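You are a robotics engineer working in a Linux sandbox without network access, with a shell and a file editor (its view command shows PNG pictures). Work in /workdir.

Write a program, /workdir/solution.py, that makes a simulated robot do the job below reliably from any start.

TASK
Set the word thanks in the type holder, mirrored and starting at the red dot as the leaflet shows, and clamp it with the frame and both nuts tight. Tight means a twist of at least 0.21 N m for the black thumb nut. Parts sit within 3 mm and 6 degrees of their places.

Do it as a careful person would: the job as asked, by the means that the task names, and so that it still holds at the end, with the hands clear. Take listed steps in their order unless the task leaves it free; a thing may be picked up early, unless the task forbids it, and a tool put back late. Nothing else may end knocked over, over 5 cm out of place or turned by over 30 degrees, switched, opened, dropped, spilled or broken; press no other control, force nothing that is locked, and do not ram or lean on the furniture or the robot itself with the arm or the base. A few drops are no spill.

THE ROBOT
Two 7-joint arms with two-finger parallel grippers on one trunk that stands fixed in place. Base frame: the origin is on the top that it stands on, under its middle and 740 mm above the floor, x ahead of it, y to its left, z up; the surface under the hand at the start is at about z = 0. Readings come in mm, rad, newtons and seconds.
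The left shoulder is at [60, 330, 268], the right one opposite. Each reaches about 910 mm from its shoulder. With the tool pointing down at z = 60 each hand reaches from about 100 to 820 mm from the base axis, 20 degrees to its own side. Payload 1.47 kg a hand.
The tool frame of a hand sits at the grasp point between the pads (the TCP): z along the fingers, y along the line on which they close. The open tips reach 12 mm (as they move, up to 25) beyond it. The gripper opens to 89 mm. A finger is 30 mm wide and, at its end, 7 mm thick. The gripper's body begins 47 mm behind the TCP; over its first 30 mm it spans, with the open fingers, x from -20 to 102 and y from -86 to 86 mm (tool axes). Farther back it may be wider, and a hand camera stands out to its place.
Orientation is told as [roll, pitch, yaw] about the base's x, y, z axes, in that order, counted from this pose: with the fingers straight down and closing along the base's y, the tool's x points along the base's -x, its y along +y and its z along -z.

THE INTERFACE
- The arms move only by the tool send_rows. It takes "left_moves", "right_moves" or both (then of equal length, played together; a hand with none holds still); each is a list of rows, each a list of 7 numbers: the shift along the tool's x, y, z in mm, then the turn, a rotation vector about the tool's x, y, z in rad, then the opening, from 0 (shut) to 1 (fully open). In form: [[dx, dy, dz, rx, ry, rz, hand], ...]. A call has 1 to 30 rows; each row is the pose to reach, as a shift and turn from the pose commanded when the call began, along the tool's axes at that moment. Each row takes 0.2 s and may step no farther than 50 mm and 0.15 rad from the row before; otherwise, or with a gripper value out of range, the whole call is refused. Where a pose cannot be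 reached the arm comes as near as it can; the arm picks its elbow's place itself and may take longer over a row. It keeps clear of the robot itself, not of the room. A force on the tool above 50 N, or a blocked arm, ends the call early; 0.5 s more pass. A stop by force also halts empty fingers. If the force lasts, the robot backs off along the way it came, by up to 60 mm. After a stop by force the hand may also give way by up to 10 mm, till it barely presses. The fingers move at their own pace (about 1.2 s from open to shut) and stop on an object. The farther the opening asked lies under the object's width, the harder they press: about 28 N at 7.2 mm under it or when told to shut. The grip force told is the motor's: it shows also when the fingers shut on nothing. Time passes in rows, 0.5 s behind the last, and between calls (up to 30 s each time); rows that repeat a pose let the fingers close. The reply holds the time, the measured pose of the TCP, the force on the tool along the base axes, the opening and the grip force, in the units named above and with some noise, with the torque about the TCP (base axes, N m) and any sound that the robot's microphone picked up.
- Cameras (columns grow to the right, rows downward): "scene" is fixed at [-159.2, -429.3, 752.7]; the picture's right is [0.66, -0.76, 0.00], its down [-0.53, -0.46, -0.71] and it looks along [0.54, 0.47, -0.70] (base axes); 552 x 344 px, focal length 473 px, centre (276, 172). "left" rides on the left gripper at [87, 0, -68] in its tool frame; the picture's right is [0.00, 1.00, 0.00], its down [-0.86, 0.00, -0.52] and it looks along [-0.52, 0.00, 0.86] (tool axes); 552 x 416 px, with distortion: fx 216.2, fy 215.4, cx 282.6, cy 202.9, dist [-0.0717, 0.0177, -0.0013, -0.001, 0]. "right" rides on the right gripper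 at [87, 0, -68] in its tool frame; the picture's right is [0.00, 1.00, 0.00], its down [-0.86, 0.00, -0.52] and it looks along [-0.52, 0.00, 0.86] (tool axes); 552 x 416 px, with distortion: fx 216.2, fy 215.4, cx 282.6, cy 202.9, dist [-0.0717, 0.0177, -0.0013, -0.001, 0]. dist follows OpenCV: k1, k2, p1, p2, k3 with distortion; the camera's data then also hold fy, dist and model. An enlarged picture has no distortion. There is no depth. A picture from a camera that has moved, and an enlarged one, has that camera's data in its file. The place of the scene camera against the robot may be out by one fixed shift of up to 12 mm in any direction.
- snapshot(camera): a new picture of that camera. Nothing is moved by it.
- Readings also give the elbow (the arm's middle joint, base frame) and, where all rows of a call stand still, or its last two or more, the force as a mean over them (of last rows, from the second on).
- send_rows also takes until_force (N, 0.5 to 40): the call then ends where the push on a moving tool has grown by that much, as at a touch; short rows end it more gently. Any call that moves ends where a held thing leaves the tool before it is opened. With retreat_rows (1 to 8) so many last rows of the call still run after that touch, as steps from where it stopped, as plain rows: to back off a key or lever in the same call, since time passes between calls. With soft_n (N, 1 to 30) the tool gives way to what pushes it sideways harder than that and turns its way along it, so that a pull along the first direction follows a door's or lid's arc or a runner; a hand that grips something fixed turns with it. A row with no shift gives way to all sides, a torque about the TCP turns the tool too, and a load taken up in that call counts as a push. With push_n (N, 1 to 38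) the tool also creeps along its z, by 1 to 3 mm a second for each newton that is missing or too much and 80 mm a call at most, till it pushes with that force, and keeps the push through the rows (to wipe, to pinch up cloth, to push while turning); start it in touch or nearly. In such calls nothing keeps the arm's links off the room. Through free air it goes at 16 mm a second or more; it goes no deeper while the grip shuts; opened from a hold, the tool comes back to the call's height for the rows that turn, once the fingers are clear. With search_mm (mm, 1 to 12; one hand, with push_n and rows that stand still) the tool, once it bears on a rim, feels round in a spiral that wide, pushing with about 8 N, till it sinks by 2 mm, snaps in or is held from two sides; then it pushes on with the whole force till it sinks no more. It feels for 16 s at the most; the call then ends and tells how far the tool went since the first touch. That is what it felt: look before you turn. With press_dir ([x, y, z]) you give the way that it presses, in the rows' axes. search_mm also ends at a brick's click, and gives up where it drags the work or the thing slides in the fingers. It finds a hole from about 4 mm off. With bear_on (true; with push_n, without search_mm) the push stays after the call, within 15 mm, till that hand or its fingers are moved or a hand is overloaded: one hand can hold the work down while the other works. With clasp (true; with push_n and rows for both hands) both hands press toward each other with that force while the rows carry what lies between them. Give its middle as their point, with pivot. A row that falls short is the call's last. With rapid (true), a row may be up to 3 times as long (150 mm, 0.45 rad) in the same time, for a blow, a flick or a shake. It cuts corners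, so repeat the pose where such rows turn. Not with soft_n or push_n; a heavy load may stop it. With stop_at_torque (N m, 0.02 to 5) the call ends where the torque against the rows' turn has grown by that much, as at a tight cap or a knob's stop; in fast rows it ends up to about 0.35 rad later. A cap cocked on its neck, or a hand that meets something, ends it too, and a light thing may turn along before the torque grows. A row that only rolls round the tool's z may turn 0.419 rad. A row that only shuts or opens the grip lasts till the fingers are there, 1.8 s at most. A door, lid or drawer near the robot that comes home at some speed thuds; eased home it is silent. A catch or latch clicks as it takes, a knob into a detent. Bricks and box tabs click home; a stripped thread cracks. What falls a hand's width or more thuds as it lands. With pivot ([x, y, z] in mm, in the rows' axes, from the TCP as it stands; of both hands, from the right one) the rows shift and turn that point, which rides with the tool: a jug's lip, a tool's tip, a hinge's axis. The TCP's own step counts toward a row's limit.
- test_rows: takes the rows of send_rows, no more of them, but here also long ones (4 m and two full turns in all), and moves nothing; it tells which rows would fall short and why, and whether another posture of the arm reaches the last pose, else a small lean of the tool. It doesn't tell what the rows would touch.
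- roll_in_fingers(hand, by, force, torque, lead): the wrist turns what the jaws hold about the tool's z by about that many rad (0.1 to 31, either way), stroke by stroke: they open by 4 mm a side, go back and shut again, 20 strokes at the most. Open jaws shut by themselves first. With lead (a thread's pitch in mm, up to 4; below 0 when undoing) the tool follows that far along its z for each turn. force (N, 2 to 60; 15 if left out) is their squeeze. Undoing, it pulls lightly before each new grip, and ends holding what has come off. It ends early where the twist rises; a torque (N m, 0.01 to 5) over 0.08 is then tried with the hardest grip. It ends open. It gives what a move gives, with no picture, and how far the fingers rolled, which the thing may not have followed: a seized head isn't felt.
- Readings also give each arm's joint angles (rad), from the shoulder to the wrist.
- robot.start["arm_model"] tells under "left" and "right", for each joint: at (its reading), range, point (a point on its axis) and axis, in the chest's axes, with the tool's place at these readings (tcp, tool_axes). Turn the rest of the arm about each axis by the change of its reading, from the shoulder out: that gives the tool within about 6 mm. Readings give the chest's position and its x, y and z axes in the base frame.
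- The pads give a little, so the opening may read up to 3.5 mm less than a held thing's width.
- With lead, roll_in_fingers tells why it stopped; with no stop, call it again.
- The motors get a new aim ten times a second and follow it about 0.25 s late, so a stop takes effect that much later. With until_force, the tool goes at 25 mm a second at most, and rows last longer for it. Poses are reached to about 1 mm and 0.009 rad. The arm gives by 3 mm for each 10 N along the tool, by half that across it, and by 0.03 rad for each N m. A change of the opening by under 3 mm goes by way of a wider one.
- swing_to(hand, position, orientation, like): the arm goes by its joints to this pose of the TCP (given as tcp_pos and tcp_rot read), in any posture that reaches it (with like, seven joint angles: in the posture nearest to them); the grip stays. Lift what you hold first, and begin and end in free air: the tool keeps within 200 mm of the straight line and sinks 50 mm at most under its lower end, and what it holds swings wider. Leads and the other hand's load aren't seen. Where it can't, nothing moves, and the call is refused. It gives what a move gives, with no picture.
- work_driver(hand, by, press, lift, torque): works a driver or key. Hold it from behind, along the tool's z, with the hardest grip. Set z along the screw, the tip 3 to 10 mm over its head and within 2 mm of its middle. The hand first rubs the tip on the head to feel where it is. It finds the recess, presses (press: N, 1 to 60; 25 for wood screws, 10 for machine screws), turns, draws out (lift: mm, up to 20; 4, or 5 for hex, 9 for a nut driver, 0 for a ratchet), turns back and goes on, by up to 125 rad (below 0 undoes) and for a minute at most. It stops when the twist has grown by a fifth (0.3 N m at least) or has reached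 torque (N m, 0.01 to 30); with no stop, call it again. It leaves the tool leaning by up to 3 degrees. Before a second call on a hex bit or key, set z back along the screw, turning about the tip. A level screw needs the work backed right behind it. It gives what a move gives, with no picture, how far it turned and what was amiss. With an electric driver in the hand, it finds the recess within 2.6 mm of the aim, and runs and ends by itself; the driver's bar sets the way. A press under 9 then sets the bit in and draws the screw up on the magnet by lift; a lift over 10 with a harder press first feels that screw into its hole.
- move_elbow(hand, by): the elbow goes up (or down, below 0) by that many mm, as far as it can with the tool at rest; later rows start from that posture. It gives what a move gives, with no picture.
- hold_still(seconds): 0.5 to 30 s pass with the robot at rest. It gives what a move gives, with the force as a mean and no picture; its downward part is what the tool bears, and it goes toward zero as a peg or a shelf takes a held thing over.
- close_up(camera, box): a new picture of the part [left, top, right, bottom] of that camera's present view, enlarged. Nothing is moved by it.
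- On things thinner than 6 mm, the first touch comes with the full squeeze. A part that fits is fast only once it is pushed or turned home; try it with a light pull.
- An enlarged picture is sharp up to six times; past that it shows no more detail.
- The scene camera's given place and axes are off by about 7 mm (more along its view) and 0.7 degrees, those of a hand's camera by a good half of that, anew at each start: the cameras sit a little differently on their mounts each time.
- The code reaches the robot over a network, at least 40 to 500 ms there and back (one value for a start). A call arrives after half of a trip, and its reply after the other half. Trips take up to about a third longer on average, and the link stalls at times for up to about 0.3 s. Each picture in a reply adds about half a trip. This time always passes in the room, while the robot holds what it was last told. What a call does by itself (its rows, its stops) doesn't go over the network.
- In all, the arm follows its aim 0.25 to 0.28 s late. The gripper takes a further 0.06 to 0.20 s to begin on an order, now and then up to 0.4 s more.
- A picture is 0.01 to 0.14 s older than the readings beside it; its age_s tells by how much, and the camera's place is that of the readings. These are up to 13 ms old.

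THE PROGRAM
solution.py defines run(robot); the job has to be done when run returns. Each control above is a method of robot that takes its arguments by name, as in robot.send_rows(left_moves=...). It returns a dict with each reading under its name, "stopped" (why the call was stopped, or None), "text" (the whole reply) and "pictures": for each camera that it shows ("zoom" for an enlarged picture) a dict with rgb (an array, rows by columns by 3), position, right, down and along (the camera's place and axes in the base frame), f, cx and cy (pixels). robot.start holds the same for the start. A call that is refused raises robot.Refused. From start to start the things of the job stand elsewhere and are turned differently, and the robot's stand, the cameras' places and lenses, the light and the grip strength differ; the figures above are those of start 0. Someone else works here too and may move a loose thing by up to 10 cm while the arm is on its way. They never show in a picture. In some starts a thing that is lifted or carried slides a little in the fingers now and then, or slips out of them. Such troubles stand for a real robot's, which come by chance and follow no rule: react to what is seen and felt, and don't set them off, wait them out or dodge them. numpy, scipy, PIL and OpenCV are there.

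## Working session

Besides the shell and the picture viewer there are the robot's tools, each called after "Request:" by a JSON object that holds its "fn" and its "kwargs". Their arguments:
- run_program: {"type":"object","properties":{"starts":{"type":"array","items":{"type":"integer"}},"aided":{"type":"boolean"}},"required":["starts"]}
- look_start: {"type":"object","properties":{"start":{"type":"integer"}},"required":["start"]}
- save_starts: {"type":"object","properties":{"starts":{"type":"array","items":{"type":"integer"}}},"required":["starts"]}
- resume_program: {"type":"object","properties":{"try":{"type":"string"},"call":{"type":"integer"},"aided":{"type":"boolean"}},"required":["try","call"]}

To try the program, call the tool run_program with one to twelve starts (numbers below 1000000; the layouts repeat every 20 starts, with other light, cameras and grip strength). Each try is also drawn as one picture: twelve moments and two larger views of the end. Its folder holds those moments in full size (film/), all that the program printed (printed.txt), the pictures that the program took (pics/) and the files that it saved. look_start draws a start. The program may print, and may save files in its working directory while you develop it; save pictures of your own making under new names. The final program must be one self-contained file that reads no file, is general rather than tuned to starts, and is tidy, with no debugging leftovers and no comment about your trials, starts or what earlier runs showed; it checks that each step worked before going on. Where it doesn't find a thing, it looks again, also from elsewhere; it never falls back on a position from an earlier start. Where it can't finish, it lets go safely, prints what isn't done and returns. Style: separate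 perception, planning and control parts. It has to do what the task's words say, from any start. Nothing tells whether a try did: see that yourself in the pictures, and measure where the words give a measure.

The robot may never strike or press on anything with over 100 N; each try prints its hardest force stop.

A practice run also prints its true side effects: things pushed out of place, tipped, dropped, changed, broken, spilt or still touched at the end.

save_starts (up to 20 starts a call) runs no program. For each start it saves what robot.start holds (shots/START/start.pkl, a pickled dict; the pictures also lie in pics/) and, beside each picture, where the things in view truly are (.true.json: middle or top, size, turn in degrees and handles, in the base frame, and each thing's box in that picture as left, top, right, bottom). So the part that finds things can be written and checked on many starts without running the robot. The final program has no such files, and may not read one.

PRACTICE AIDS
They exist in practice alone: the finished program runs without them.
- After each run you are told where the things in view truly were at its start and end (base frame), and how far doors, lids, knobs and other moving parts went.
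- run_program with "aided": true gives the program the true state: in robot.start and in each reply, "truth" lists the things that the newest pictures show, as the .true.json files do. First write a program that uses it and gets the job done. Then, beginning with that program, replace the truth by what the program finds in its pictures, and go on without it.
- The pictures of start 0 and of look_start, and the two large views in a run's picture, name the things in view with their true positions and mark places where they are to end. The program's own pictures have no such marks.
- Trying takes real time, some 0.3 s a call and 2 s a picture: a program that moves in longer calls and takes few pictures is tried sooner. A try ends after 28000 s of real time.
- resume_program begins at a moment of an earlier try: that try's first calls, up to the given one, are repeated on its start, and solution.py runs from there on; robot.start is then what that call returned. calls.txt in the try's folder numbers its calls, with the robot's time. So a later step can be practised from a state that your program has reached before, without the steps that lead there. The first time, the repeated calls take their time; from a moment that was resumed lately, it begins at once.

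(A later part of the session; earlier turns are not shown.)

```bash
cd /workdir; cat src/e_plan.py
```

```text
# ======================================================================================
# Planning: grips and moves
# ======================================================================================

FINGER_PLAY = 10.0  # how much wider than a part the fingers open
STAND_OFF = 70.0  # from how far behind a grip the part is looked at
STEEPEST_TOOL = 66.0
NUT_LEANS = [turn("y", lean) for lean in (0, -12, 12, -24, 24)]  # of the tool, for studs in a tight place
CARRY_HEIGHT = 22.0  # low, but so that the finger tips clear a part that has fallen from them
DRAG_LENGTH = 40.0
TRAVEL_HEIGHTS = (110, 0, 150, 200, 270)  # the usual one first
SIDESTEPS = at_height(ring(80, 6)[:, ::-1], 15)
DETOURS = [(-55, 400, 160), (-40, 290, 200), (-25, 240, 220), (0, 240, 200), (25, 240, 200)]  # bearing, radius, height


@dataclass(eq=False)
class Grip:
    """The tool's pose in a part's frame and the width that the fingers close on."""

    tool: np.ndarray
    width: float
    weakness: float = 0.0

    def twins(self, shape):
        """The same grip from each side from which a shape looks the same."""
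        return [Grip(yaw @ self.tool, self.width, self.weakness) for yaw in yaws(360 / shape.symmetry)]


@dataclass(eq=False)
class Move:
    """A hand takes a part to its seat or, with a goal, sets it down elsewhere."""

    cost: float
    hand: "Hand"
    grip: Grip
    goal: np.ndarray = None

    def __lt__(self, other):
        return self.cost < other.cost


NO_MOVE = Move(np.inf, None, None)
EASY, HARD = 1.8, 3.5  # costs from which one more move, or several, are worth a thought


def effort(first, last):
    """About how many seconds a swing between two postures takes."""
    return 0.8 + abs(last - first).max()


def round_shoulder(hand, bearing, radius, height, yaw):
    """An upright tool pose, given from the hand's shoulder; the bearing counts outward."""
    return (shift(*hand.arm.shoulder[:2]) @ turn("z", hand.sign * bearing) @ shift(radius, 0, height)
            @ turn("z", hand.sign * yaw) @ DOWN)


def setting_grips(shape):
    """Grips from above with which a part can be seated."""
    if shape is NUT:
        width, x, tips, turns = NUT_FLATS, 0, (4.5, 6.5, 8.5), NUT_LEANS
    elif shape is FRAME:
        width, x, tips, turns = FRAME_WIDTH, 0, (-2.5, 1.2), [np.eye(4)]
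    else:  # the fingers stay clear of the side that is to meet the letter before
        width, x, tips, turns = TYPE_DEPTH, shape.corners[:, 0].max() - FINGER_HALF - 3, (16, 20), yaws(180)
    return [Grip(shift(x, 0, tip + tip_reach(width)) @ axes @ DOWN, width, 0.3 * rank + tilt(axes) / 40)
            for axes in turns for rank, tip in enumerate(tips)]


def side_attitudes(shape):
    """The attitudes in which a part lies on a side, halfway between upside down and upright."""
    return [] if shape is FRAME else [turn("y", 90) @ yaw for yaw in yaws(60 if shape is NUT else 180)]


def grip_faces(shape):
    """Pairs of opposite faces: their middle with y across them, their distance and half sizes."""
    if shape is NUT:
        return [(shift(z=8.5) @ yaw, NUT_FLATS, (3, 5)) for yaw in yaws(30, 180)]
    if shape is FRAME:
        return [(shift(x, y, FRAME_HEIGHT / 2), FRAME_WIDTH - 2 * abs(y), (12, 2))
                for x, y in ((0, 0), (-30, 0), (30, 0), (0, -17), (0, 17))]
    half, body = shape.corners[:, 0].max(), shift(z=(FOOT_HEIGHT + TYPE_HEIGHT) / 2)
    return [(body, TYPE_DEPTH, (half, 11)), (shift(z=FOOT_HEIGHT / 2), FOOT_DEPTH, (half, 6)),
            (shift(z=TYPE_HEIGHT / 2) @ turn("z", 90), 2 * half, (TYPE_DEPTH / 2, 16)),
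            (shift(z=LETTER_HEIGHT / 2) @ turn("x", 90), LETTER_HEIGHT, (half - 2, 8))]


def turning_grips(part, attitude, obstacles):
    """Grips with which a part can be taken as it lies and set down in another attitude."""
    ground = Part(part.shape, attitude).lowest
    for middle, width, (half_x, half_z) in grip_faces(part.shape):
        face = moved(middle, grid(np.linspace(-half_x, half_x, 9), [0], np.linspace(-half_z, half_z, 9)))
        fingers = Shape("fingers", gripper_shape(width + 7).solids[:4])
        for roll in np.arange(0, 360, 7.5):
            tool = middle @ turn("y", roll)
            if max(tilt(pose @ tool @ DOWN) for pose in (part.pose, attitude)) > STEEPEST_TOOL:
                continue
            options = []
            for aside, depth in grid(np.arange(-16, 17, 4), np.arange(-6, 13)):
                pose = tool @ shift(aside, 0, depth - tip_reach(width))
                x, _, z = moved(inverse(pose), face).T
                options.append((np.mean((abs(x) < 14) & (z < tip_reach(width) - 1)) - abs(aside) / 400, pose))
            for cover, pose in sorted(options, key=lambda option: -option[0]):
                points = moved(pose, fingers.cloud)
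                if (cover > 0.18 and moved(attitude, points)[:, 2].min() > ground + 2.5
                        and moved(part.pose, points)[:, 2].min() > 2
                        and Part(fingers, pose).distance(part.shape.cloud).min() > 3
                        and clearance(Part(fingers, part.pose @ pose), obstacles) > 2):
                    yield from (Grip(pose @ yaw, width, 1 - cover) for yaw in yaws(180))
                    break


def pressing_grips(part):
    """Tool poses at which the shut finger tips rest on a part."""
    points = part.cloud[length((part.cloud - part.middle)[:, :2]) < part.shape.radius / 8 + 6]
    top = points[points[:, 2] > points[:, 2].max() - 1.5].mean(0)
    tips = at_height(rectangle(FINGER_HALF - 2, 6), tip_reach(0))
    for lean, bearing, yaw in itertools.product((0, 25, 45), yaws(30), yaws(90)):
        axes = bearing @ turn("y", lean) @ yaw @ DOWN
        corners = moved(axes, tips)
        contact = corners[corners[:, 2] < corners[:, 2].min() + 0.1].mean(0)
        yield Grip(inverse(part.pose) @ shift(*top - contact) @ axes, 0)


class Roadmap:
    """Finds ways that keep an arm and its load clear of everything. A stop is (tool pose, joints)."""

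    def __init__(self, hand, obstacles, other_arm, things):
        self.hand, self.arm, self.obstacles, self.other_arm = hand, hand.arm, obstacles, other_arm
        self.barred = []  # poses that the robot has refused
        self.footprints = hand.load and KDTree(np.vstack([part.cloud[:, :2] for part in things]))

    def room(self, joints):
        """The distances from the obstacles and from the robot itself."""
        tool = self.arm.forward(joints)[0]
        least = min(clearance(body.carried(tool), self.obstacles) for body in self.hand.bodies)
        return np.minimum(self.arm.rooms(joints, self.obstacles, self.other_arm), (least, np.inf))

    def free(self, first, last):
        start, end = self.room(first), self.room(last)
        least = np.minimum(start - 2, 0.6 * np.minimum(start, end).clip(0, (20, 10)))
        postures = np.linspace(first, last, int(10 * effort(first, last)))[1:-1]
        return all(end > least) and all(all(self.room(joints) > least) for joints in postures)

    def hazard(self, first, last):
        """The cost of the length of a leg, and more of that on which the load hangs over other things."""
        if not self.hand.load:
            return 0.0
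        track = np.array([self.arm.forward(joints)[0][:2, 3] for joints in np.linspace(first, last, 12)])
        exposed = ramp(self.footprints.query((track[1:] + track[:-1]) / 2)[0], 35, 15)
        return length(np.diff(track, axis=0)) @ (1 + 12 * exposed) / 400

    def stops(self, poses):
        pairs = [(pose, self.arm.solve(pose)) for pose in poses if not any(near(pose, bar, 1, 1) for bar in self.barred)]
        return [(pose, joints) for pose, joints in pairs if joints is not None and self.arm.strain(joints) < np.inf]

    def above(self, pose, joints):
        """The stops straight above one that can be reached from it."""
        poses = [shift(z=rise) @ pose for rise in {max(0.0, z - pose[2, 3]) for z in TRAVEL_HEIGHTS}]
        pairs = [(pose, self.arm.solve(pose, joints)) for pose in poses]
        return [(pose, raised) for pose, raised in pairs if raised is not None and self.free(joints, raised)]

    def route(self, goal):
        """The quickest way: the hand rises to the first stop, swings to the others and sinks to the goal."""
        hand = self.hand
        detours = [round_shoulder(hand, *detour, yaw) for detour in DETOURS for yaw in (90, 180, 270)]
        detours += [shift(*step) @ pose for step in SIDESTEPS for pose in (hand.aim, goal)]
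        ends = self.stops(pose for end in self.stops([goal]) for pose, _ in self.above(*end))
        targets = ends + [stop for stop in self.stops(detours) if min(self.room(stop[1])) > 5]
        stops = targets + self.above(hand.aim, hand.joints)
        climbs = [abs(pose[2, 3] - TRAVEL_HEIGHTS[0]) / 100 for pose, _ in stops]
        queue, reached = [(0.0, climbs[index], [index]) for index in range(len(targets), len(stops))], set()
        while queue and ends:
            _, spent, way = heapq.heappop(queue)
            joints = stops[way[-1]][1]
            if way[-1] in reached or len(way) > 1 and not self.free(stops[way[-2]][1], joints):
                continue
            if way[-1] < len(ends):
                return [stops[index] for index in way]
            reached.add(way[-1])
            for index, (_, posture) in enumerate(targets):
                total = spent + effort(joints, posture) + self.hazard(joints, posture)
                rest = climbs[index] if index < len(ends) else effort(posture, ends[0][1])
                heapq.heappush(queue, (total + rest, total, way + [index]))
        raise NoWay(f"no free way for the {hand.side} hand")

    def lowest(self, tool, joints):
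        """The height to which the tool can sink from a pose to carry its load low."""
        spare = self.hand.load.carried(tool).lowest - BOARD_TOP - CARRY_HEIGHT
        steps = int(np.ceil(spare / 12))
        for _ in range(steps):
            lower = shift(z=-spare / steps) @ tool
            joints = self.arm.solve(lower, joints)
            if joints is None or min(self.room(joints)) < 12:
                break
            tool = lower
        return tool[2, 3]

    def trail(self, goal, stride):
        """Tool poses a stride apart along the route to a goal; a load keeps as low as it can."""
        stops = self.route(goal)
        postures = [stops[0][1]]
        for (start, first), (end, last) in zip(stops, stops[1:]):
            steps = max(apart(start, end)[0] / stride, abs(last - first).max() / 0.1)
            postures += list(np.linspace(first, last, int(1.2 * steps) + 2)[1:])
        poses = np.array([self.arm.forward(joints)[0] for joints in postures])
        if self.hand.load:
            order = np.arange(len(poses))
            slopes = stride * (abs(order[:, None] - order) - 1).clip(0)
            heights = ([self.lowest(*stop) for stop in zip(poses, postures)] - slopes).max(1)
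            poses[:, 2, 3] = np.minimum(poses[:, 2, 3], heights)
        return [*poses, goal]


class Planner:
    """Chooses hands, grips, free places and routes."""

    def __init__(self, scene, hands):
        self.scene, self.hands = scene, hands
        self.failures = []  # (hand, tool pose) of grips that did not work

    def obstacles(self, but=None):
        return [part for part in (self.scene.board, *self.scene.fixtures, *self.scene.things(but)) if part]

    def other(self, hand):
        return next(other for other in self.hands if other is not hand)

    @lru_cache(maxsize=None)
    def parking(self, hand):
        """The free pose that keeps a hand farthest out of the other one's way."""
        bodies = [Part(hand_shape(FULL_GAP), round_shoulder(hand, bearing, 245, 220, yaw))
                  for bearing in range(-10, 51, 5) for yaw in range(60, 301, 30)]
        return max(bodies, key=lambda body: (min(20, clearance(body, self.scene.fixtures)),
                                             (hand.sign * body.cloud[:, 1]).min())).pose

    @lru_cache(maxsize=None)
    def parked(self, hand):
        return hand.arm.balls(hand.arm.solve(self.parking(hand)))

    def cost(self, hand, tool, gaps, but=None):
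        """How awkward a tool pose is; infinite where it cannot be reached or something is in the way."""
        bodies = [Part(hand_shape(round(gap)), tool) for gap in gaps]
        room = min(clearance(body, self.obstacles(but)) for body in bodies)
        joints = hand.arm.solve(tool) if room > 0.5 else None
        if joints is None:
            return np.inf
        rooms = np.minimum(hand.arm.rooms(joints, self.scene.fixtures, self.parked(self.other(hand))),
                           (clearance(bodies[0], self.scene.fixtures), 30))
        crowding = 0.5 / room + (1 - min(rooms) / 30) ** 2 if min(rooms) > 0 else np.inf
        crossing = max(0.0, 100 - hand.sign * tool[1, 3]) / 800
        failures = sum(other is hand and near(tool, pose, 15, 20) for other, pose in self.failures)
        turning = abs(joints - hand.joints).max() / 30
        slant = tilt(tool @ DOWN) / 200 + 0.4 * ramp(tilt(tool @ NOMINAL_MOUNT @ DOWN), 50, 70)
        return hand.arm.strain(joints) + crowding + crossing + turning + failures + slant

    def grip_cost(self, hand, pose, grip, but=None):
        """The cost of holding a part at a pose with a grip, and of the way there."""
        tool, wide = pose @ grip.tool, grip.width + FINGER_PLAY
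        cost = self.cost(hand, tool, (wide, grip.width), but)
        return cost if cost == np.inf else max(cost, self.cost(hand, tool @ shift(z=-STAND_OFF), (wide,), but))

    def seating(self, hand, grip, seat, but=None):
        """(cost, twin) for the easiest way to fill a seat with a part held by a grip."""
        return min(((self.grip_cost(hand, self.scene.holder.pose @ twin.pose, grip, but), twin)
                    for twin in seat.twins()), key=lambda pair: pair[0])

    def picks(self, part, grips, count):
        """For each hand the easiest moves that take a part with one of the grips, sorted by cost."""
        moves = []
        for hand in self.hands:
            own = [Move(grip.weakness + self.grip_cost(hand, part.pose, grip, part), hand, grip) for grip in grips]
            moves += sorted(own)[:count]
        return sorted(move for move in moves if move.cost < np.inf)

    def seatings(self, seat, but):
        """The easiest moves that fill a seat, not counting the taking of the part."""
        moves = sorted(Move(grip.weakness + self.seating(hand, grip, seat, but)[0], hand, grip)
                       for hand in self.hands for grip in setting_grips(seat.shape))
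        return [move for move in moves[:10] if move.cost < np.inf]

    def seating_move(self, part, seatings):
        best = NO_MOVE
        for move in seatings:
            if move.cost < best.cost and tilt(part.pose) < UPRIGHT:
                best = min(best, *(Move(move.cost + self.grip_cost(move.hand, part.pose, grip, part), move.hand, grip)
                                   for grip in move.grip.twins(part.shape)))
        return best

    def free_places(self, hand, shape, but=None):
        """Some places on the board with room round them: handy for a hand, then for both."""
        places = moved(self.scene.board.pose, grid(np.arange(-110, 91, 20), np.arange(-260, 261, 20), [RAIL_TOP - 2]))
        room = np.min([part.distance(places) for part in (*self.scene.fixtures, *self.scene.things(but))], 0)
        merit = np.where(room < min(35, shape.radius + 10), -np.inf, room.clip(max=70))
        own, other = (abs(length((places - each.arm.shoulder)[:, :2]) - 380) / 6 for each in (hand, self.other(hand)))
        for stretch in (own, own, own, np.maximum(own, other), np.maximum(own, other)):
            if merit.max() > -np.inf:
                place = places[np.argmax(merit - stretch)]
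                merit[length(places - place) < 70] = -np.inf
                yield place

    def set_downs(self, hand, shape, grip, attitude, but=None):
        """Poses at which a hand can set a part down in an attitude, the easy ones first."""
        goals = [rested(shape, yaw @ attitude, place, BOARD_TOP)
                 for place in self.free_places(hand, shape, but) for yaw in yaws(30)]
        goals = [(self.grip_cost(hand, goal.pose, grip, but), goal.pose) for goal in goals
                 if clearance(goal, self.scene.fixtures + self.scene.things(but)) > 5]
        return [pose for cost, pose in sorted(goals, key=itemgetter(0)) if cost < np.inf]

    def turning_move(self, part, attitude, sequel=None):
        """Sets a part down in an attitude, if possible so that the move which the sequel plans is easy."""
        best, good_enough = NO_MOVE, EASY
        for move in self.picks(part, list(turning_grips(part, attitude, self.obstacles(part))), 3):
            for goal in self.set_downs(move.hand, part.shape, move.grip, attitude, part)[:12]:
                after = min(HARD, sequel(Part(part.shape, goal)).cost) if sequel else 0
                best = min(best, Move(max(move.cost, after) + 0.5, move.hand, move.grip, goal))
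                good_enough += 0.06
                if best.cost < max(move.cost, good_enough) + 0.6:
                    return best
        return best

    def dragging_move(self, part):
        """Presses the shut fingers on a part and draws it toward more room."""
        obstacles = self.obstacles(part)
        least = min(0.0, clearance(part, obstacles))
        steps = [step for step in ring(DRAG_LENGTH, 16)
                 if all(clearance(part.carried(shift(*share * step, 2)), obstacles) > least for share in (0.3, 0.6, 1))]
        steps.sort(key=lambda step: -min(other.distance(part.middle + (*step, 0))
                                         for other in obstacles if other is not self.scene.board))
        moves = self.picks(part, list(pressing_grips(part)), 8)
        for step, move in itertools.product(steps, moves):
            goal = shift(*step) @ part.pose
            if self.grip_cost(move.hand, goal, move.grip, part) < np.inf:
                return Move(HARD + move.cost, move.hand, move.grip, goal)
        return NO_MOVE

    def next_move(self, part, seat):
        """Takes a part to its seat. Where that is not easy, stands it or else lays it in a free place."""
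        seatings = self.seatings(seat, part)
        if not seatings:
            raise Setback(f"no hand can reach the seat of the {seat.shape.name}")
        to_seat, stand_up = partial(self.seating_move, seatings=seatings), partial(self.turning_move, attitude=np.eye(4))
        best = to_seat(part)
        if best.cost > EASY:
            best = min(best, stand_up(part, sequel=part.shape is seat.shape and to_seat))
        for attitude in side_attitudes(part.shape):
            if best.cost > HARD:
                best = min(best, self.turning_move(part, attitude, stand_up))
        if best.cost == np.inf and tilt(part.pose) > UPRIGHT:
            best = self.turning_move(part, rigid(part.pose[:3, :3]))
        if best.cost > HARD + 1:
            best = min(best, self.dragging_move(part))
        if best.cost == np.inf:
            raise Setback(f"no hand can reach the {part.shape.name} where it is")
        return best

    def strokes(self, nut):
        """(hand, tool pose, degrees): where and how far a hand can turn a seated nut in one stroke."""
        options = []
        for hand, lean in itertools.product(self.hands, NUT_LEANS):
            tools = [nut.pose @ shift(z=7 + tip_reach(NUT_FLATS)) @ DOWN @ yaw @ lean for yaw in yaws(15)]
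            costs = [self.grip_cost(hand, tool, Grip(np.eye(4), NUT_FLATS + 4)) + tilt(lean) / 40 for tool in tools] * 2
            options += [(max(costs[first:first + steps + 1]) + 4 / steps, hand, tools[first], 15 * steps)
                        for first in range(0, 24, 2) for steps in range(2, 11, 2)]
        cost, *stroke = min(options, key=lambda option: option[0])
        if cost == np.inf:
            raise Setback("no hand has room to turn the nut")
        return stroke

    def lift(self, hand):
        """The pose to which a hand lifts what it has taken: straight up, or back where that is roomier."""
        return max((shift(z=CARRY_HEIGHT) @ hand.aim, shift(z=5) @ hand.aim @ shift(z=-50)),
                   key=lambda tool: min(10, *(clearance(body.carried(tool), self.obstacles()) for body in hand.bodies)))

    def roadmap(self, hand):
        other = self.other(hand)
        return Roadmap(hand, self.obstacles(), other.arm.balls(other.joints), self.scene.things())
```

```bash
cd /workdir; cat src/g_job.py
```

```text
# ======================================================================================
# Control: the job
# ======================================================================================

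SQUEEZE = 12.0  # how much narrower than a part the fingers are told to close
SNUG_TWIST = 0.12  # N m; tells that a nut has come down on the frame
TIGHT_TWISTS = (0.35, 0.3, 0.26, 0.24)  # N m; the lower ones are for fingers that slip before the first
CARRY_STRIDE = 14.0
MOST_SETBACKS = 8
LOOKOUTS = [(300, 170, 180, 10), (290, 160, 90, 0), (270, 170, 10, 10), (290, 200, 250, 10)]  # x, y, yaw, pitch


def height_over(tool, hand):
    return (hand.pose - tool)[2, 3]


class Job:
    """Looks, moves and checks, step by step."""

    def __init__(self, robot):
        self.robot = robot
        self.hands = [Hand(robot, side) for side in ("left", "right")]
        self.scene = Scene([hand.arm.shoulder for hand in self.hands])
        self.planner = Planner(self.scene, self.hands)
        self.lookouts = itertools.cycle(LOOKOUTS)
        self.tight = []  # the seats whose nuts are tight

    # ---- getting about ----

    def travel(self, hand, goal):
        """Swings an empty, upright hand to a goal. Any other one keeps to a trail, by rows."""
        hand.raise_elbow()
        roadmap = self.planner.roadmap(hand)
        if hand.load or max(tilt(pose @ DOWN) for pose in (hand.aim, goal)) > 20:
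            stride = CARRY_STRIDE if hand.load else 30
            return hand.follow(roadmap.trail(goal, stride), 1.3 * stride)
        while True:
            (start, _), *stops = roadmap.route(goal)
            hand.move(start, stride=20)
            try:
                for pose, joints in stops:
                    hand.swing(pose, joints)
            except self.robot.Refused:
                roadmap.barred.append(pose)
            else:
                return hand.move(goal, stride=15)

    def park(self, hand):
        place = self.planner.parking(hand)
        if not near(hand.aim, place, 10, 10):
            self.travel(hand, place)

    def make_room_for(self, hand):
        self.park(self.planner.other(hand))

    # ---- looking ----

    def prepare(self):
        """Brings the hands over the table and finds each camera's place on its hand."""
        for hand in sorted(self.hands, key=lambda hand: hand.sign * hand.aim[1, 3]):
            hand.move(rigid(hand.aim[:3, :3], (280, hand.sign * 170, 300)))
        for hand in self.hands:
            self.travel(hand, shift(280, hand.sign * 170, 300) @ turn("z", hand.sign * 90) @ DOWN)
            views = []
            for gap in (TYPE_DEPTH, FULL_GAP):
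                hand.set_gap(gap)
                views.append(hand.look(moved(hand.pose, finger_outline(gap).edges[:, :3]), 10))
            calibrate(views)

    def survey(self):
        """Looks over the whole table with both hands and notes where everything is."""
        scene = self.scene
        x, y, yaw, pitch = next(self.lookouts)
        for hand in sorted(self.hands, key=lambda hand: hand.sign * hand.aim[1, 3]):
            self.travel(hand, shift(x, hand.sign * y, 300) @ turn("z", hand.sign * yaw) @ turn("y", pitch) @ DOWN)
            hand.set_gap(FULL_GAP)
        views = [hand.overview() for hand in self.hands]
        if not scene.board:
            quality, board = find_board(views)
            if quality < LIKELY:
                raise Setback("the board was not found")
            scene.board = board
        scene.loose = []
        self.find_holder(views)
        self.check_seats()
        if FRAME_SEAT not in scene.seated:
            self.find_frame(views)
        for thorough, own_side in itertools.product((False, True), (True, False)):
            for hand, view in zip(self.hands, views):
                self.find_small_things(hand, view, own_side, thorough)

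    def find_holder(self, overviews):
        """Finds the holder. Its ends are told apart by the red dot or, once known, by its last pose."""
        scene, known = self.scene, self.scene.holder
        for hand in self.hands if known else ():
            with suppress(Setback):
                return self.measure_holder(hand)
        first_yaw = heading(known.pose) @ turn("z", -90) if known else np.eye(4)
        for rough in spot_bars(overviews, known.shape if known else HOLDER, shift(z=BOARD_TOP) @ first_yaw)[:3]:
            views = [hand.look(rough.corners, 15) for hand in self.hands]
            quality, holder = max((settle_holder([view], rough, scene.board) for view in views), key=itemgetter(0))
            ends = turned_about(holder, (0, 180))
            redness = [max(dot_redness(view, end) for view in views) for end in ends]
            if quality > LIKELY and (known or abs(redness[0] - redness[1]) > 0.12):
                scene.holder = holder if known else ends[np.argmax(redness)]
                return None
        raise Setback("the holder with its red dot was not found")

    def check_seats(self):
        """Notes types that a falling one has knocked from their seats, and a part that has fallen into its own."""
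        def filled(seat):
            return any(self.sees_seated(hand, seat) for hand in self.nearest_first(self.scene.holder))

        seated = self.scene.seated
        for seat in reversed(SEATS[:len(seated)]):
            if seat not in LETTER_SEATS or filled(seat):
                break
        for seat in SEATS[len(seated):]:
            if not filled(seat):
                break

    def nearest_first(self, part):
        return sorted(self.hands, key=lambda hand: length(hand.aim[:3, 3] - part.middle))

    def find_frame(self, overviews):
        level = (spot_bars(overviews, FRAME, shift(z=height))[0] for height in (RAIL_TOP, BOARD_TOP))
        for rough in itertools.chain(level, *(spot_blue_bars(view, self.scene.fixtures) for view in overviews)):
            if any(self.inspect(hand, rough) for hand in self.nearest_first(rough)):
                return

    def find_small_things(self, hand, overview, own_side, thorough):
        """Takes a close look at each spot on one side of the table that no known thing explains.
        A thorough search, for a part that is still missing, takes in the holder and the frame too."""
        def known():
            small = [part for part in scene.loose if part.shape is not FRAME] + scene.contents()
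            return scene.fixtures + (small if thorough else scene.things())

        scene = self.scene
        for place in spot_small_things(overview, known())[:16]:
            wanted = scene.unaccounted() and not (thorough and scene.count([*TYPES.values(), NUT]) >= len(SEATS) - 1)
            if wanted and (hand.sign * place[1] > 0) == own_side and overview.shows(place[None], known(), 4)[0]:
                view = hand.look(place[None], 42)
                rounds = itertools.islice(small_guesses(place, view.eye, scene), 2 + thorough)
                quality, part = recognise(view, rounds, scene)
                if quality > LIKELY and all(other.distance(part.middle) > 2 for other in scene.things()):
                    scene.loose.append(part)

    def inspect(self, hand, part):
        """Looks at the place of a loose part; gives what is there now, or None."""
        scene = self.scene
        scene.forget(part)
        view = hand.look(part.corners, 18)
        if part.shape is FRAME:
            rounds = frame_guesses(part)
        else:
            rounds = (groups + [[part]] * (rank == (tilt(part.pose) > UPRIGHT))
                      for rank, groups in enumerate(small_guesses(part.middle, view.eye, scene)))
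        quality, seen = recognise(view, rounds, scene)
        if quality < LIKELY:
            return None
        twins = turned_about(seen, (0, 180)) if tilt(seen.pose) > UPRIGHT and seen.shape is not NUT else seen.twins()
        return scene.replace(part, most_like(part.pose, twins))

    def sees(self, hand, part):
        """Whether a loose part is in its place."""
        views, others = [hand.look(part.corners, 10)], self.scene.things(part)
        seen = fit(part, views, others=others)
        return score(seen, views, others) > 0.8 * LIKELY and length(seen.middle - part.middle) < 6

    def find(self, shape):
        """A loose part of a shape; else a fallen type, which may turn out to be it."""
        for _ in range(5):
            parts = [part for part in self.scene.loose if part.shape is shape]
            if shape in TYPES.values() and not parts:
                parts = [part for part in self.scene.loose if part.shape in TYPES.values() and tilt(part.pose) > UPRIGHT]
            if parts:
                return min(parts, key=lambda part: tilt(part.pose))
            self.survey()
        raise Setback(f"the {shape.name} was not found")

    def measure_holder(self, hand):
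        scene = self.scene
        view = hand.look(scene.holder.corners, 8)
        others = scene.loose + ([hand.load.carried(view.tool)] if hand.load else [])
        quality, holder = settle_holder([view], scene.holder, scene.board, others)
        if quality < LIKELY:
            raise Setback("the holder is no longer where it was")
        scene.holder = holder

    def measure_load(self, hand):
        """Finds how the held part sits in the fingers now; tells whether that worked."""
        def off_centre(part):
            return abs(moved(inverse(view.tool), part.middle)[1] - hand.load.middle[1])

        view = hand.look(hand.load.carried(hand.pose).corners, 8)
        pads = shift(z=15)
        slips = [pads @ turn("y", roll * 22 / hand.load.shape.radius) @ shift(z=sag) @ inverse(pads)
                 for roll in (-16, -8, 0, 8, 16) for sag in (0, 4, 8)]
        between_pads = np.r_[FREE[:3], np.where(abs(hand.load.pose[1, :3]) > 0.9, FREE[3:], 0.003)]
        guesses = [hand.load.carried(view.tool @ slip) for slip in slips]
        fits = [best_of([fit(hand.load.carried(view.tool), [view], spread=between_pads)], [view]),
                best_match([view], guesses, 8, spread=between_pads)]
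        quality, part = max(fits, key=lambda pair: pair[0] - off_centre(pair[1]) / 10)
        found = quality > LIKELY and off_centre(part) < 3
        if found:
            hand.load = most_like(hand.load.pose, part.carried(inverse(view.tool)).twins())
        return found

    def sees_seated(self, hand, seat, rises=None):
        """Looks whether a part sits in its seat, or one of the rises above it, and notes that."""
        scene = self.scene
        scene.fill(seat, None)
        if rises is None:
            rises = np.linspace(0, THREAD_LENGTH, 3) if seat.shape is NUT else (0,)
        places = [seat.carried(scene.holder.pose @ shift(z=rise)) for rise in rises]
        view = hand.look(places[0].corners, 12)
        turns = range(-15, 15, 5) if seat.shape is NUT else (0,)
        found = [best_match([view], turned_about(place, turns), 3, [scene.holder], SAME_LEVEL) for place in places]
        miss, quality, part = min(((length(part.middle - place.middle), quality, part)
                                   for place, (quality, part) in zip(places, found)), key=lambda entry: entry[0])
        if quality > LIKELY and miss < 2.8:
            scene.fill(seat, places[0] if seat.shape is FRAME else part)
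        return seat in scene.seated

    # ---- taking and setting down ----

    def fetch(self, seat):
        """Gets the part for a seat into a hand, held so that it can be seated; gives the hand."""
        failures = self.planner.failures
        for _ in range(14):
            part = self.find(seat.shape)
            move = self.planner.next_move(part, seat)
            self.make_room_for(move.hand)
            failures.append((move.hand, part.pose @ move.grip.tool))
            try:
                part = self.approach(part, move)
            except NoWay:
                continue
            if part and not move.grip.width:
                self.drag(part, move)
                continue
            if part:
                self.pick(move.hand, part, move.grip)
                if move.goal is not None:
                    self.set_down(move.hand, move.goal)
            failures.pop()
            if move.hand.load:
                return move.hand
        raise Setback(f"the {seat.shape.name} could not be taken")

    def approach(self, part, move):
        """Brings the hand over a part and looks; gives the part if the move still suits it, or None."""
        hand, grip = move.hand, move.grip
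        hand.set_gap(grip.width + FINGER_PLAY)
        self.travel(hand, part.pose @ grip.tool @ shift(z=-STAND_OFF))
        seen = self.inspect(hand, part)
        suits = (seen and abs(seen.shape.corners - part.shape.corners).max() < 1 and near(seen.pose, part.pose, 6, 10)
                 and (seen.shape is part.shape or move.goal is not None)
                 and self.planner.grip_cost(hand, seen.pose, grip, seen) < np.inf)
        return seen if suits else None

    def drag(self, part, move):
        """Draws a part out of a tight place with the tips of the shut fingers."""
        hand, tool = move.hand, part.pose @ move.grip.tool
        step = shift(*(move.goal - part.pose)[:2, 3])
        hand.set_gap(0)
        hand.move(shift(z=8) @ tool, stride=10)
        if not hand.feel(shift(z=-5) @ tool, 3, stride=1):
            raise Setback(f"the fingers missed the {part.shape.name}")
        hand.press(paced([hand.aim, step @ hand.aim], 4), 5, UP)
        hand.move(hand.aim @ shift(z=-STAND_OFF), stride=15)
        self.inspect(hand, self.scene.replace(part, part.carried(step)))

    def reach_in(self, hand, goal, part=None):
        """Brings the open fingers round a part, after a last look whether it is still there."""
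        hand.move(goal @ shift(z=-28), stride=15)
        hand.trim(goal @ shift(z=-28), 1.0)
        if part and not self.sees(hand, part):
            raise Setback(f"the {part.shape.name} is no longer where it was")
        if hand.feel(hand.aim @ shift(z=28), 8, stride=4):
            raise Setback("the fingers met something on their way")
        hand.trim(goal, 0.8)

    def pick(self, hand, part, grip):
        self.reach_in(hand, part.pose @ grip.tool, part)
        hand.set_gap(grip.width - SQUEEZE)
        if not -4.5 < hand.gap - grip.width < 2:
            hand.set_gap(hand.gap + FINGER_PLAY)
            raise Setback(f"the fingers missed the {part.shape.name}")
        self.scene.forget(part)
        hand.load = max(Part(part.shape, inverse(grip.tool)).twins(), key=lambda twin: abs(twin.pose[1, 1]))
        hand.source = hand.load.carried(hand.pose).pose
        hand.move(self.planner.lift(hand), stride=10)

    def release(self, hand):
        """Opens the fingers and backs off; gives the part as it was left."""
        part, hand.load = hand.load.carried(hand.pose), None
        hand.set_gap(hand.gap + FINGER_PLAY + 2)
        hand.move(hand.aim @ shift(z=-STAND_OFF), stride=15)
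        return part

    def set_down(self, hand, goal):
        tool = goal @ inverse(hand.load.pose)
        self.travel(hand, shift(z=CARRY_HEIGHT) @ tool)
        self.measure_load(hand)
        if self.planner.grip_cost(hand, goal, hand.grip) < HARD:
            hand.move(shift(z=CARRY_HEIGHT) @ goal @ hand.grip.tool, stride=8)
        self.inspect(hand, self.put_down(hand))

    def put_down(self, hand):
        """Lowers the load until it rests, and lets go; gives the part as it was left."""
        height = hand.load.carried(hand.aim).lowest
        if not hand.feel(shift(z=min(0.0, BOARD_TOP + 4 - height)) @ hand.aim, 6, stride=4):
            hand.feel(shift(z=-BOARD_TOP - 6) @ hand.aim, 4, stride=1)
        return self.release(hand)

    def let_go(self, hand):
        """Draws a hand back and sets down whatever it still holds."""
        with suppress(Setback):
            if hand.aim[2, 3] < 100:
                hand.move(hand.aim @ shift(z=-45), stride=8)
        if hand.load:
            for goal in [*self.planner.set_downs(hand, hand.load.shape, hand.grip, np.eye(4))[:3], hand.source]:
                with suppress(NoWay):
                    return self.set_down(hand, goal)
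            self.put_down(hand)
        return None

    # ---- seating ----

    def raised(self, hand, rise):
        """A hand's commanded pose, shifted along the holder's studs."""
        return shift(*rise * self.scene.holder.pose[:3, 2]) @ hand.aim

    def hover(self, hand, seat, offset):
        """Holds the load at an offset from its seat and measures it and the holder there.
        Gives the tool pose for any offset from the seat, along the holder's axes."""
        def tool_for(x=0.0, y=0.0, z=0.0):
            return self.scene.holder.pose @ shift(x, y, z) @ twin.pose @ inverse(hand.load.pose)

        cost, twin = self.planner.seating(hand, hand.grip, seat.carried(shift(z=2)))
        twin = most_like(twin.pose, seat.twins())
        if cost == np.inf:
            raise Setback(f"the {seat.shape.name} cannot be seated as it is held")
        self.travel(hand, tool_for(*offset))
        if not self.measure_load(hand):
            raise Setback(f"the {seat.shape.name} does not sit in the fingers as it should")
        self.measure_holder(hand)
        return tool_for

    def seat_letter(self, hand, seat):
        """Lowers the type into the pocket a little off the row, then slides it up to it."""
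        packed, over_wall = (POCKET_LENGTH - ROW_LENGTH) / 2, WALL_TOP - PLATE_TOP + 3
        for _ in range(4):
            tool_for = self.hover(hand, seat, (-3.5, 0, LETTER_HEIGHT + 10))
            hand.move(tool_for(-3.5, 0, LETTER_HEIGHT + 4), stride=10)
            if not hand.feel(tool_for(-3.5, 0, over_wall), 6, stride=4):
                hand.feel(tool_for(-0.3, 0, over_wall), 6)
                hand.trim(tool_for(-0.3, 0, over_wall), 0.9)
                hand.feel(self.raised(hand, -over_wall - 1), 8, stride=1.5)
                hand.rest()
                if height_over(tool_for(), hand) < 2.2:
                    hand.feel(tool_for(packed + 0.8), 6, stride=0.7)
                    hand.move(tool_for(packed - 0.2))
                    return self.release(hand)
            hand.move(self.raised(hand, 15), stride=10)
        raise Setback(f"the {seat.shape.name} does not go into the holder")

    def seat_frame(self, hand, seat):
        """Lowers the frame's window over the letters and its holes over the studs."""
        over_letters = PLATE_TOP + LETTER_HEIGHT - BOSS_TOP + 2
        for _ in range(6):
            tool_for = self.hover(hand, seat, (0, 0, over_letters + 8))
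            hand.move(tool_for(z=over_letters), stride=4)
            hand.trim(tool_for(z=over_letters), 0.7, lever=STUD_X)
            hand.feel(self.raised(hand, -over_letters - 1), 7, stride=1.2)
            hand.rest()
            if height_over(tool_for(), hand) < 2.5:
                return self.release(hand)
            hand.move(tool_for(z=over_letters), stride=4)
        raise Setback("the frame does not go over the letters")

    def seat_nut(self, hand, seat):
        """Feels the nut onto its stud and slides it down to the thread."""
        for _ in range(4):
            tool_for = self.hover(hand, seat, (0, 0, NUT_HEIGHT + 18))
            hand.move(tool_for(z=NUT_HEIGHT + 2), stride=5)
            hand.trim(tool_for(z=NUT_HEIGHT + 2), 0.8)
            hand.feel(self.raised(hand, THREAD_LENGTH - NUT_HEIGHT - 2.5), 6, stride=1)
            if height_over(tool_for(z=THREAD_LENGTH), hand) > 3:
                hand.press([hand.aim] * 10, 8, self.scene.holder.pose[:3, 2], search_mm=3)
            if height_over(tool_for(z=THREAD_LENGTH), hand) < 3:
                return self.release(hand)
            hand.move(self.raised(hand, 12), stride=5)
        raise Setback("the nut does not go onto its stud")

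    def fill(self, seat):
        hand = self.fetch(seat)
        {FRAME: self.seat_frame, NUT: self.seat_nut}.get(seat.shape, self.seat_letter)(hand, seat)
        if not self.sees_seated(hand, seat):
            raise Setback(f"the {seat.shape.name} does not sit in its place")

    def tighten(self, seat):
        """Runs a nut down stroke by stroke with a light grip, then twists it tight with the hardest."""
        scene = self.scene
        nut = Part(NUT, rigid(scene.seated[seat].pose[:3, :3], seat.pose[:3, 3]))
        hand, start, degrees = self.planner.strokes(nut.carried(scene.holder.pose))
        self.make_room_for(hand)
        hand.set_gap(NUT_FLATS + FINGER_PLAY)
        self.travel(hand, start @ shift(z=-STAND_OFF))
        on_holder = inverse(scene.holder.pose) @ start
        self.measure_holder(hand)
        start = scene.holder.pose @ on_holder
        self.reach_in(hand, start)

        def stroke(gap, degrees, torque, stride):
            hand.move(start)
            hand.raise_elbow()
            hand.set_gap(gap)
            if abs(hand.gap - NUT_FLATS) > 2.5:
                raise Setback("the fingers missed the nut")
            reached = hand.screw(scene.holder.pose[:3, 2], degrees, torque, stride)
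            hand.set_gap(NUT_FLATS + FINGER_PLAY - 2)
            return reached

        strokes = range(int(1.5 * THREAD_LENGTH / THREAD_PITCH * 360 / degrees))
        tight = any(any(stroke(NUT_FLATS - 4.5, degrees, SNUG_TWIST, 8) for _ in strokes) and stroke(0, 30, torque, 1.2)
                    for torque in TIGHT_TWISTS)
        hand.move(hand.aim @ shift(z=-STAND_OFF), stride=15)
        scene.fill(seat, nut.carried(scene.holder.pose))
        self.measure_holder(hand)
        if not (tight and self.sees_seated(hand, seat, rises=(0,))):
            raise Setback("the nut has not come down tight")
        self.tight.append(seat)

    def work(self):
        for hand in self.hands:
            self.let_go(hand)
        if not self.scene.board:
            self.prepare()
        self.survey()
        for seat in SEATS:
            if seat not in self.scene.seated:
                self.fill(seat)
            if seat in NUT_SEATS and seat not in self.tight:
                self.tighten(seat)

    def withdraw(self):
        """Empties the hands and takes them clear, as far as that can be done."""
        for hand in self.hands:
            with suppress(Setback, self.robot.Refused):
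                self.let_go(hand)
            with suppress(Setback, self.robot.Refused):
                if hand.load:
                    self.put_down(hand)
                if self.scene.board:
                    self.park(hand)

    def undone(self):
        return ([f"the {seat.shape.name} is not in its place" for seat in SEATS if seat not in self.scene.seated]
                + ["a nut is not tight" for seat in NUT_SEATS if seat not in self.tight])


def run(robot):
    job = Job(robot)
    setbacks = Counter()  # for each stage of the job
    while job.undone() and setbacks[len(job.undone())] < MOST_SETBACKS:
        try:
            job.work()
        except (Setback, robot.Refused) as setback:
            print(f"Setback: {setback}.")
            setbacks[len(job.undone())] += 1
    job.withdraw()
    print("Not done: " + "; ".join(job.undone()) + "." if job.undone() else "The word is set and clamped.")
```

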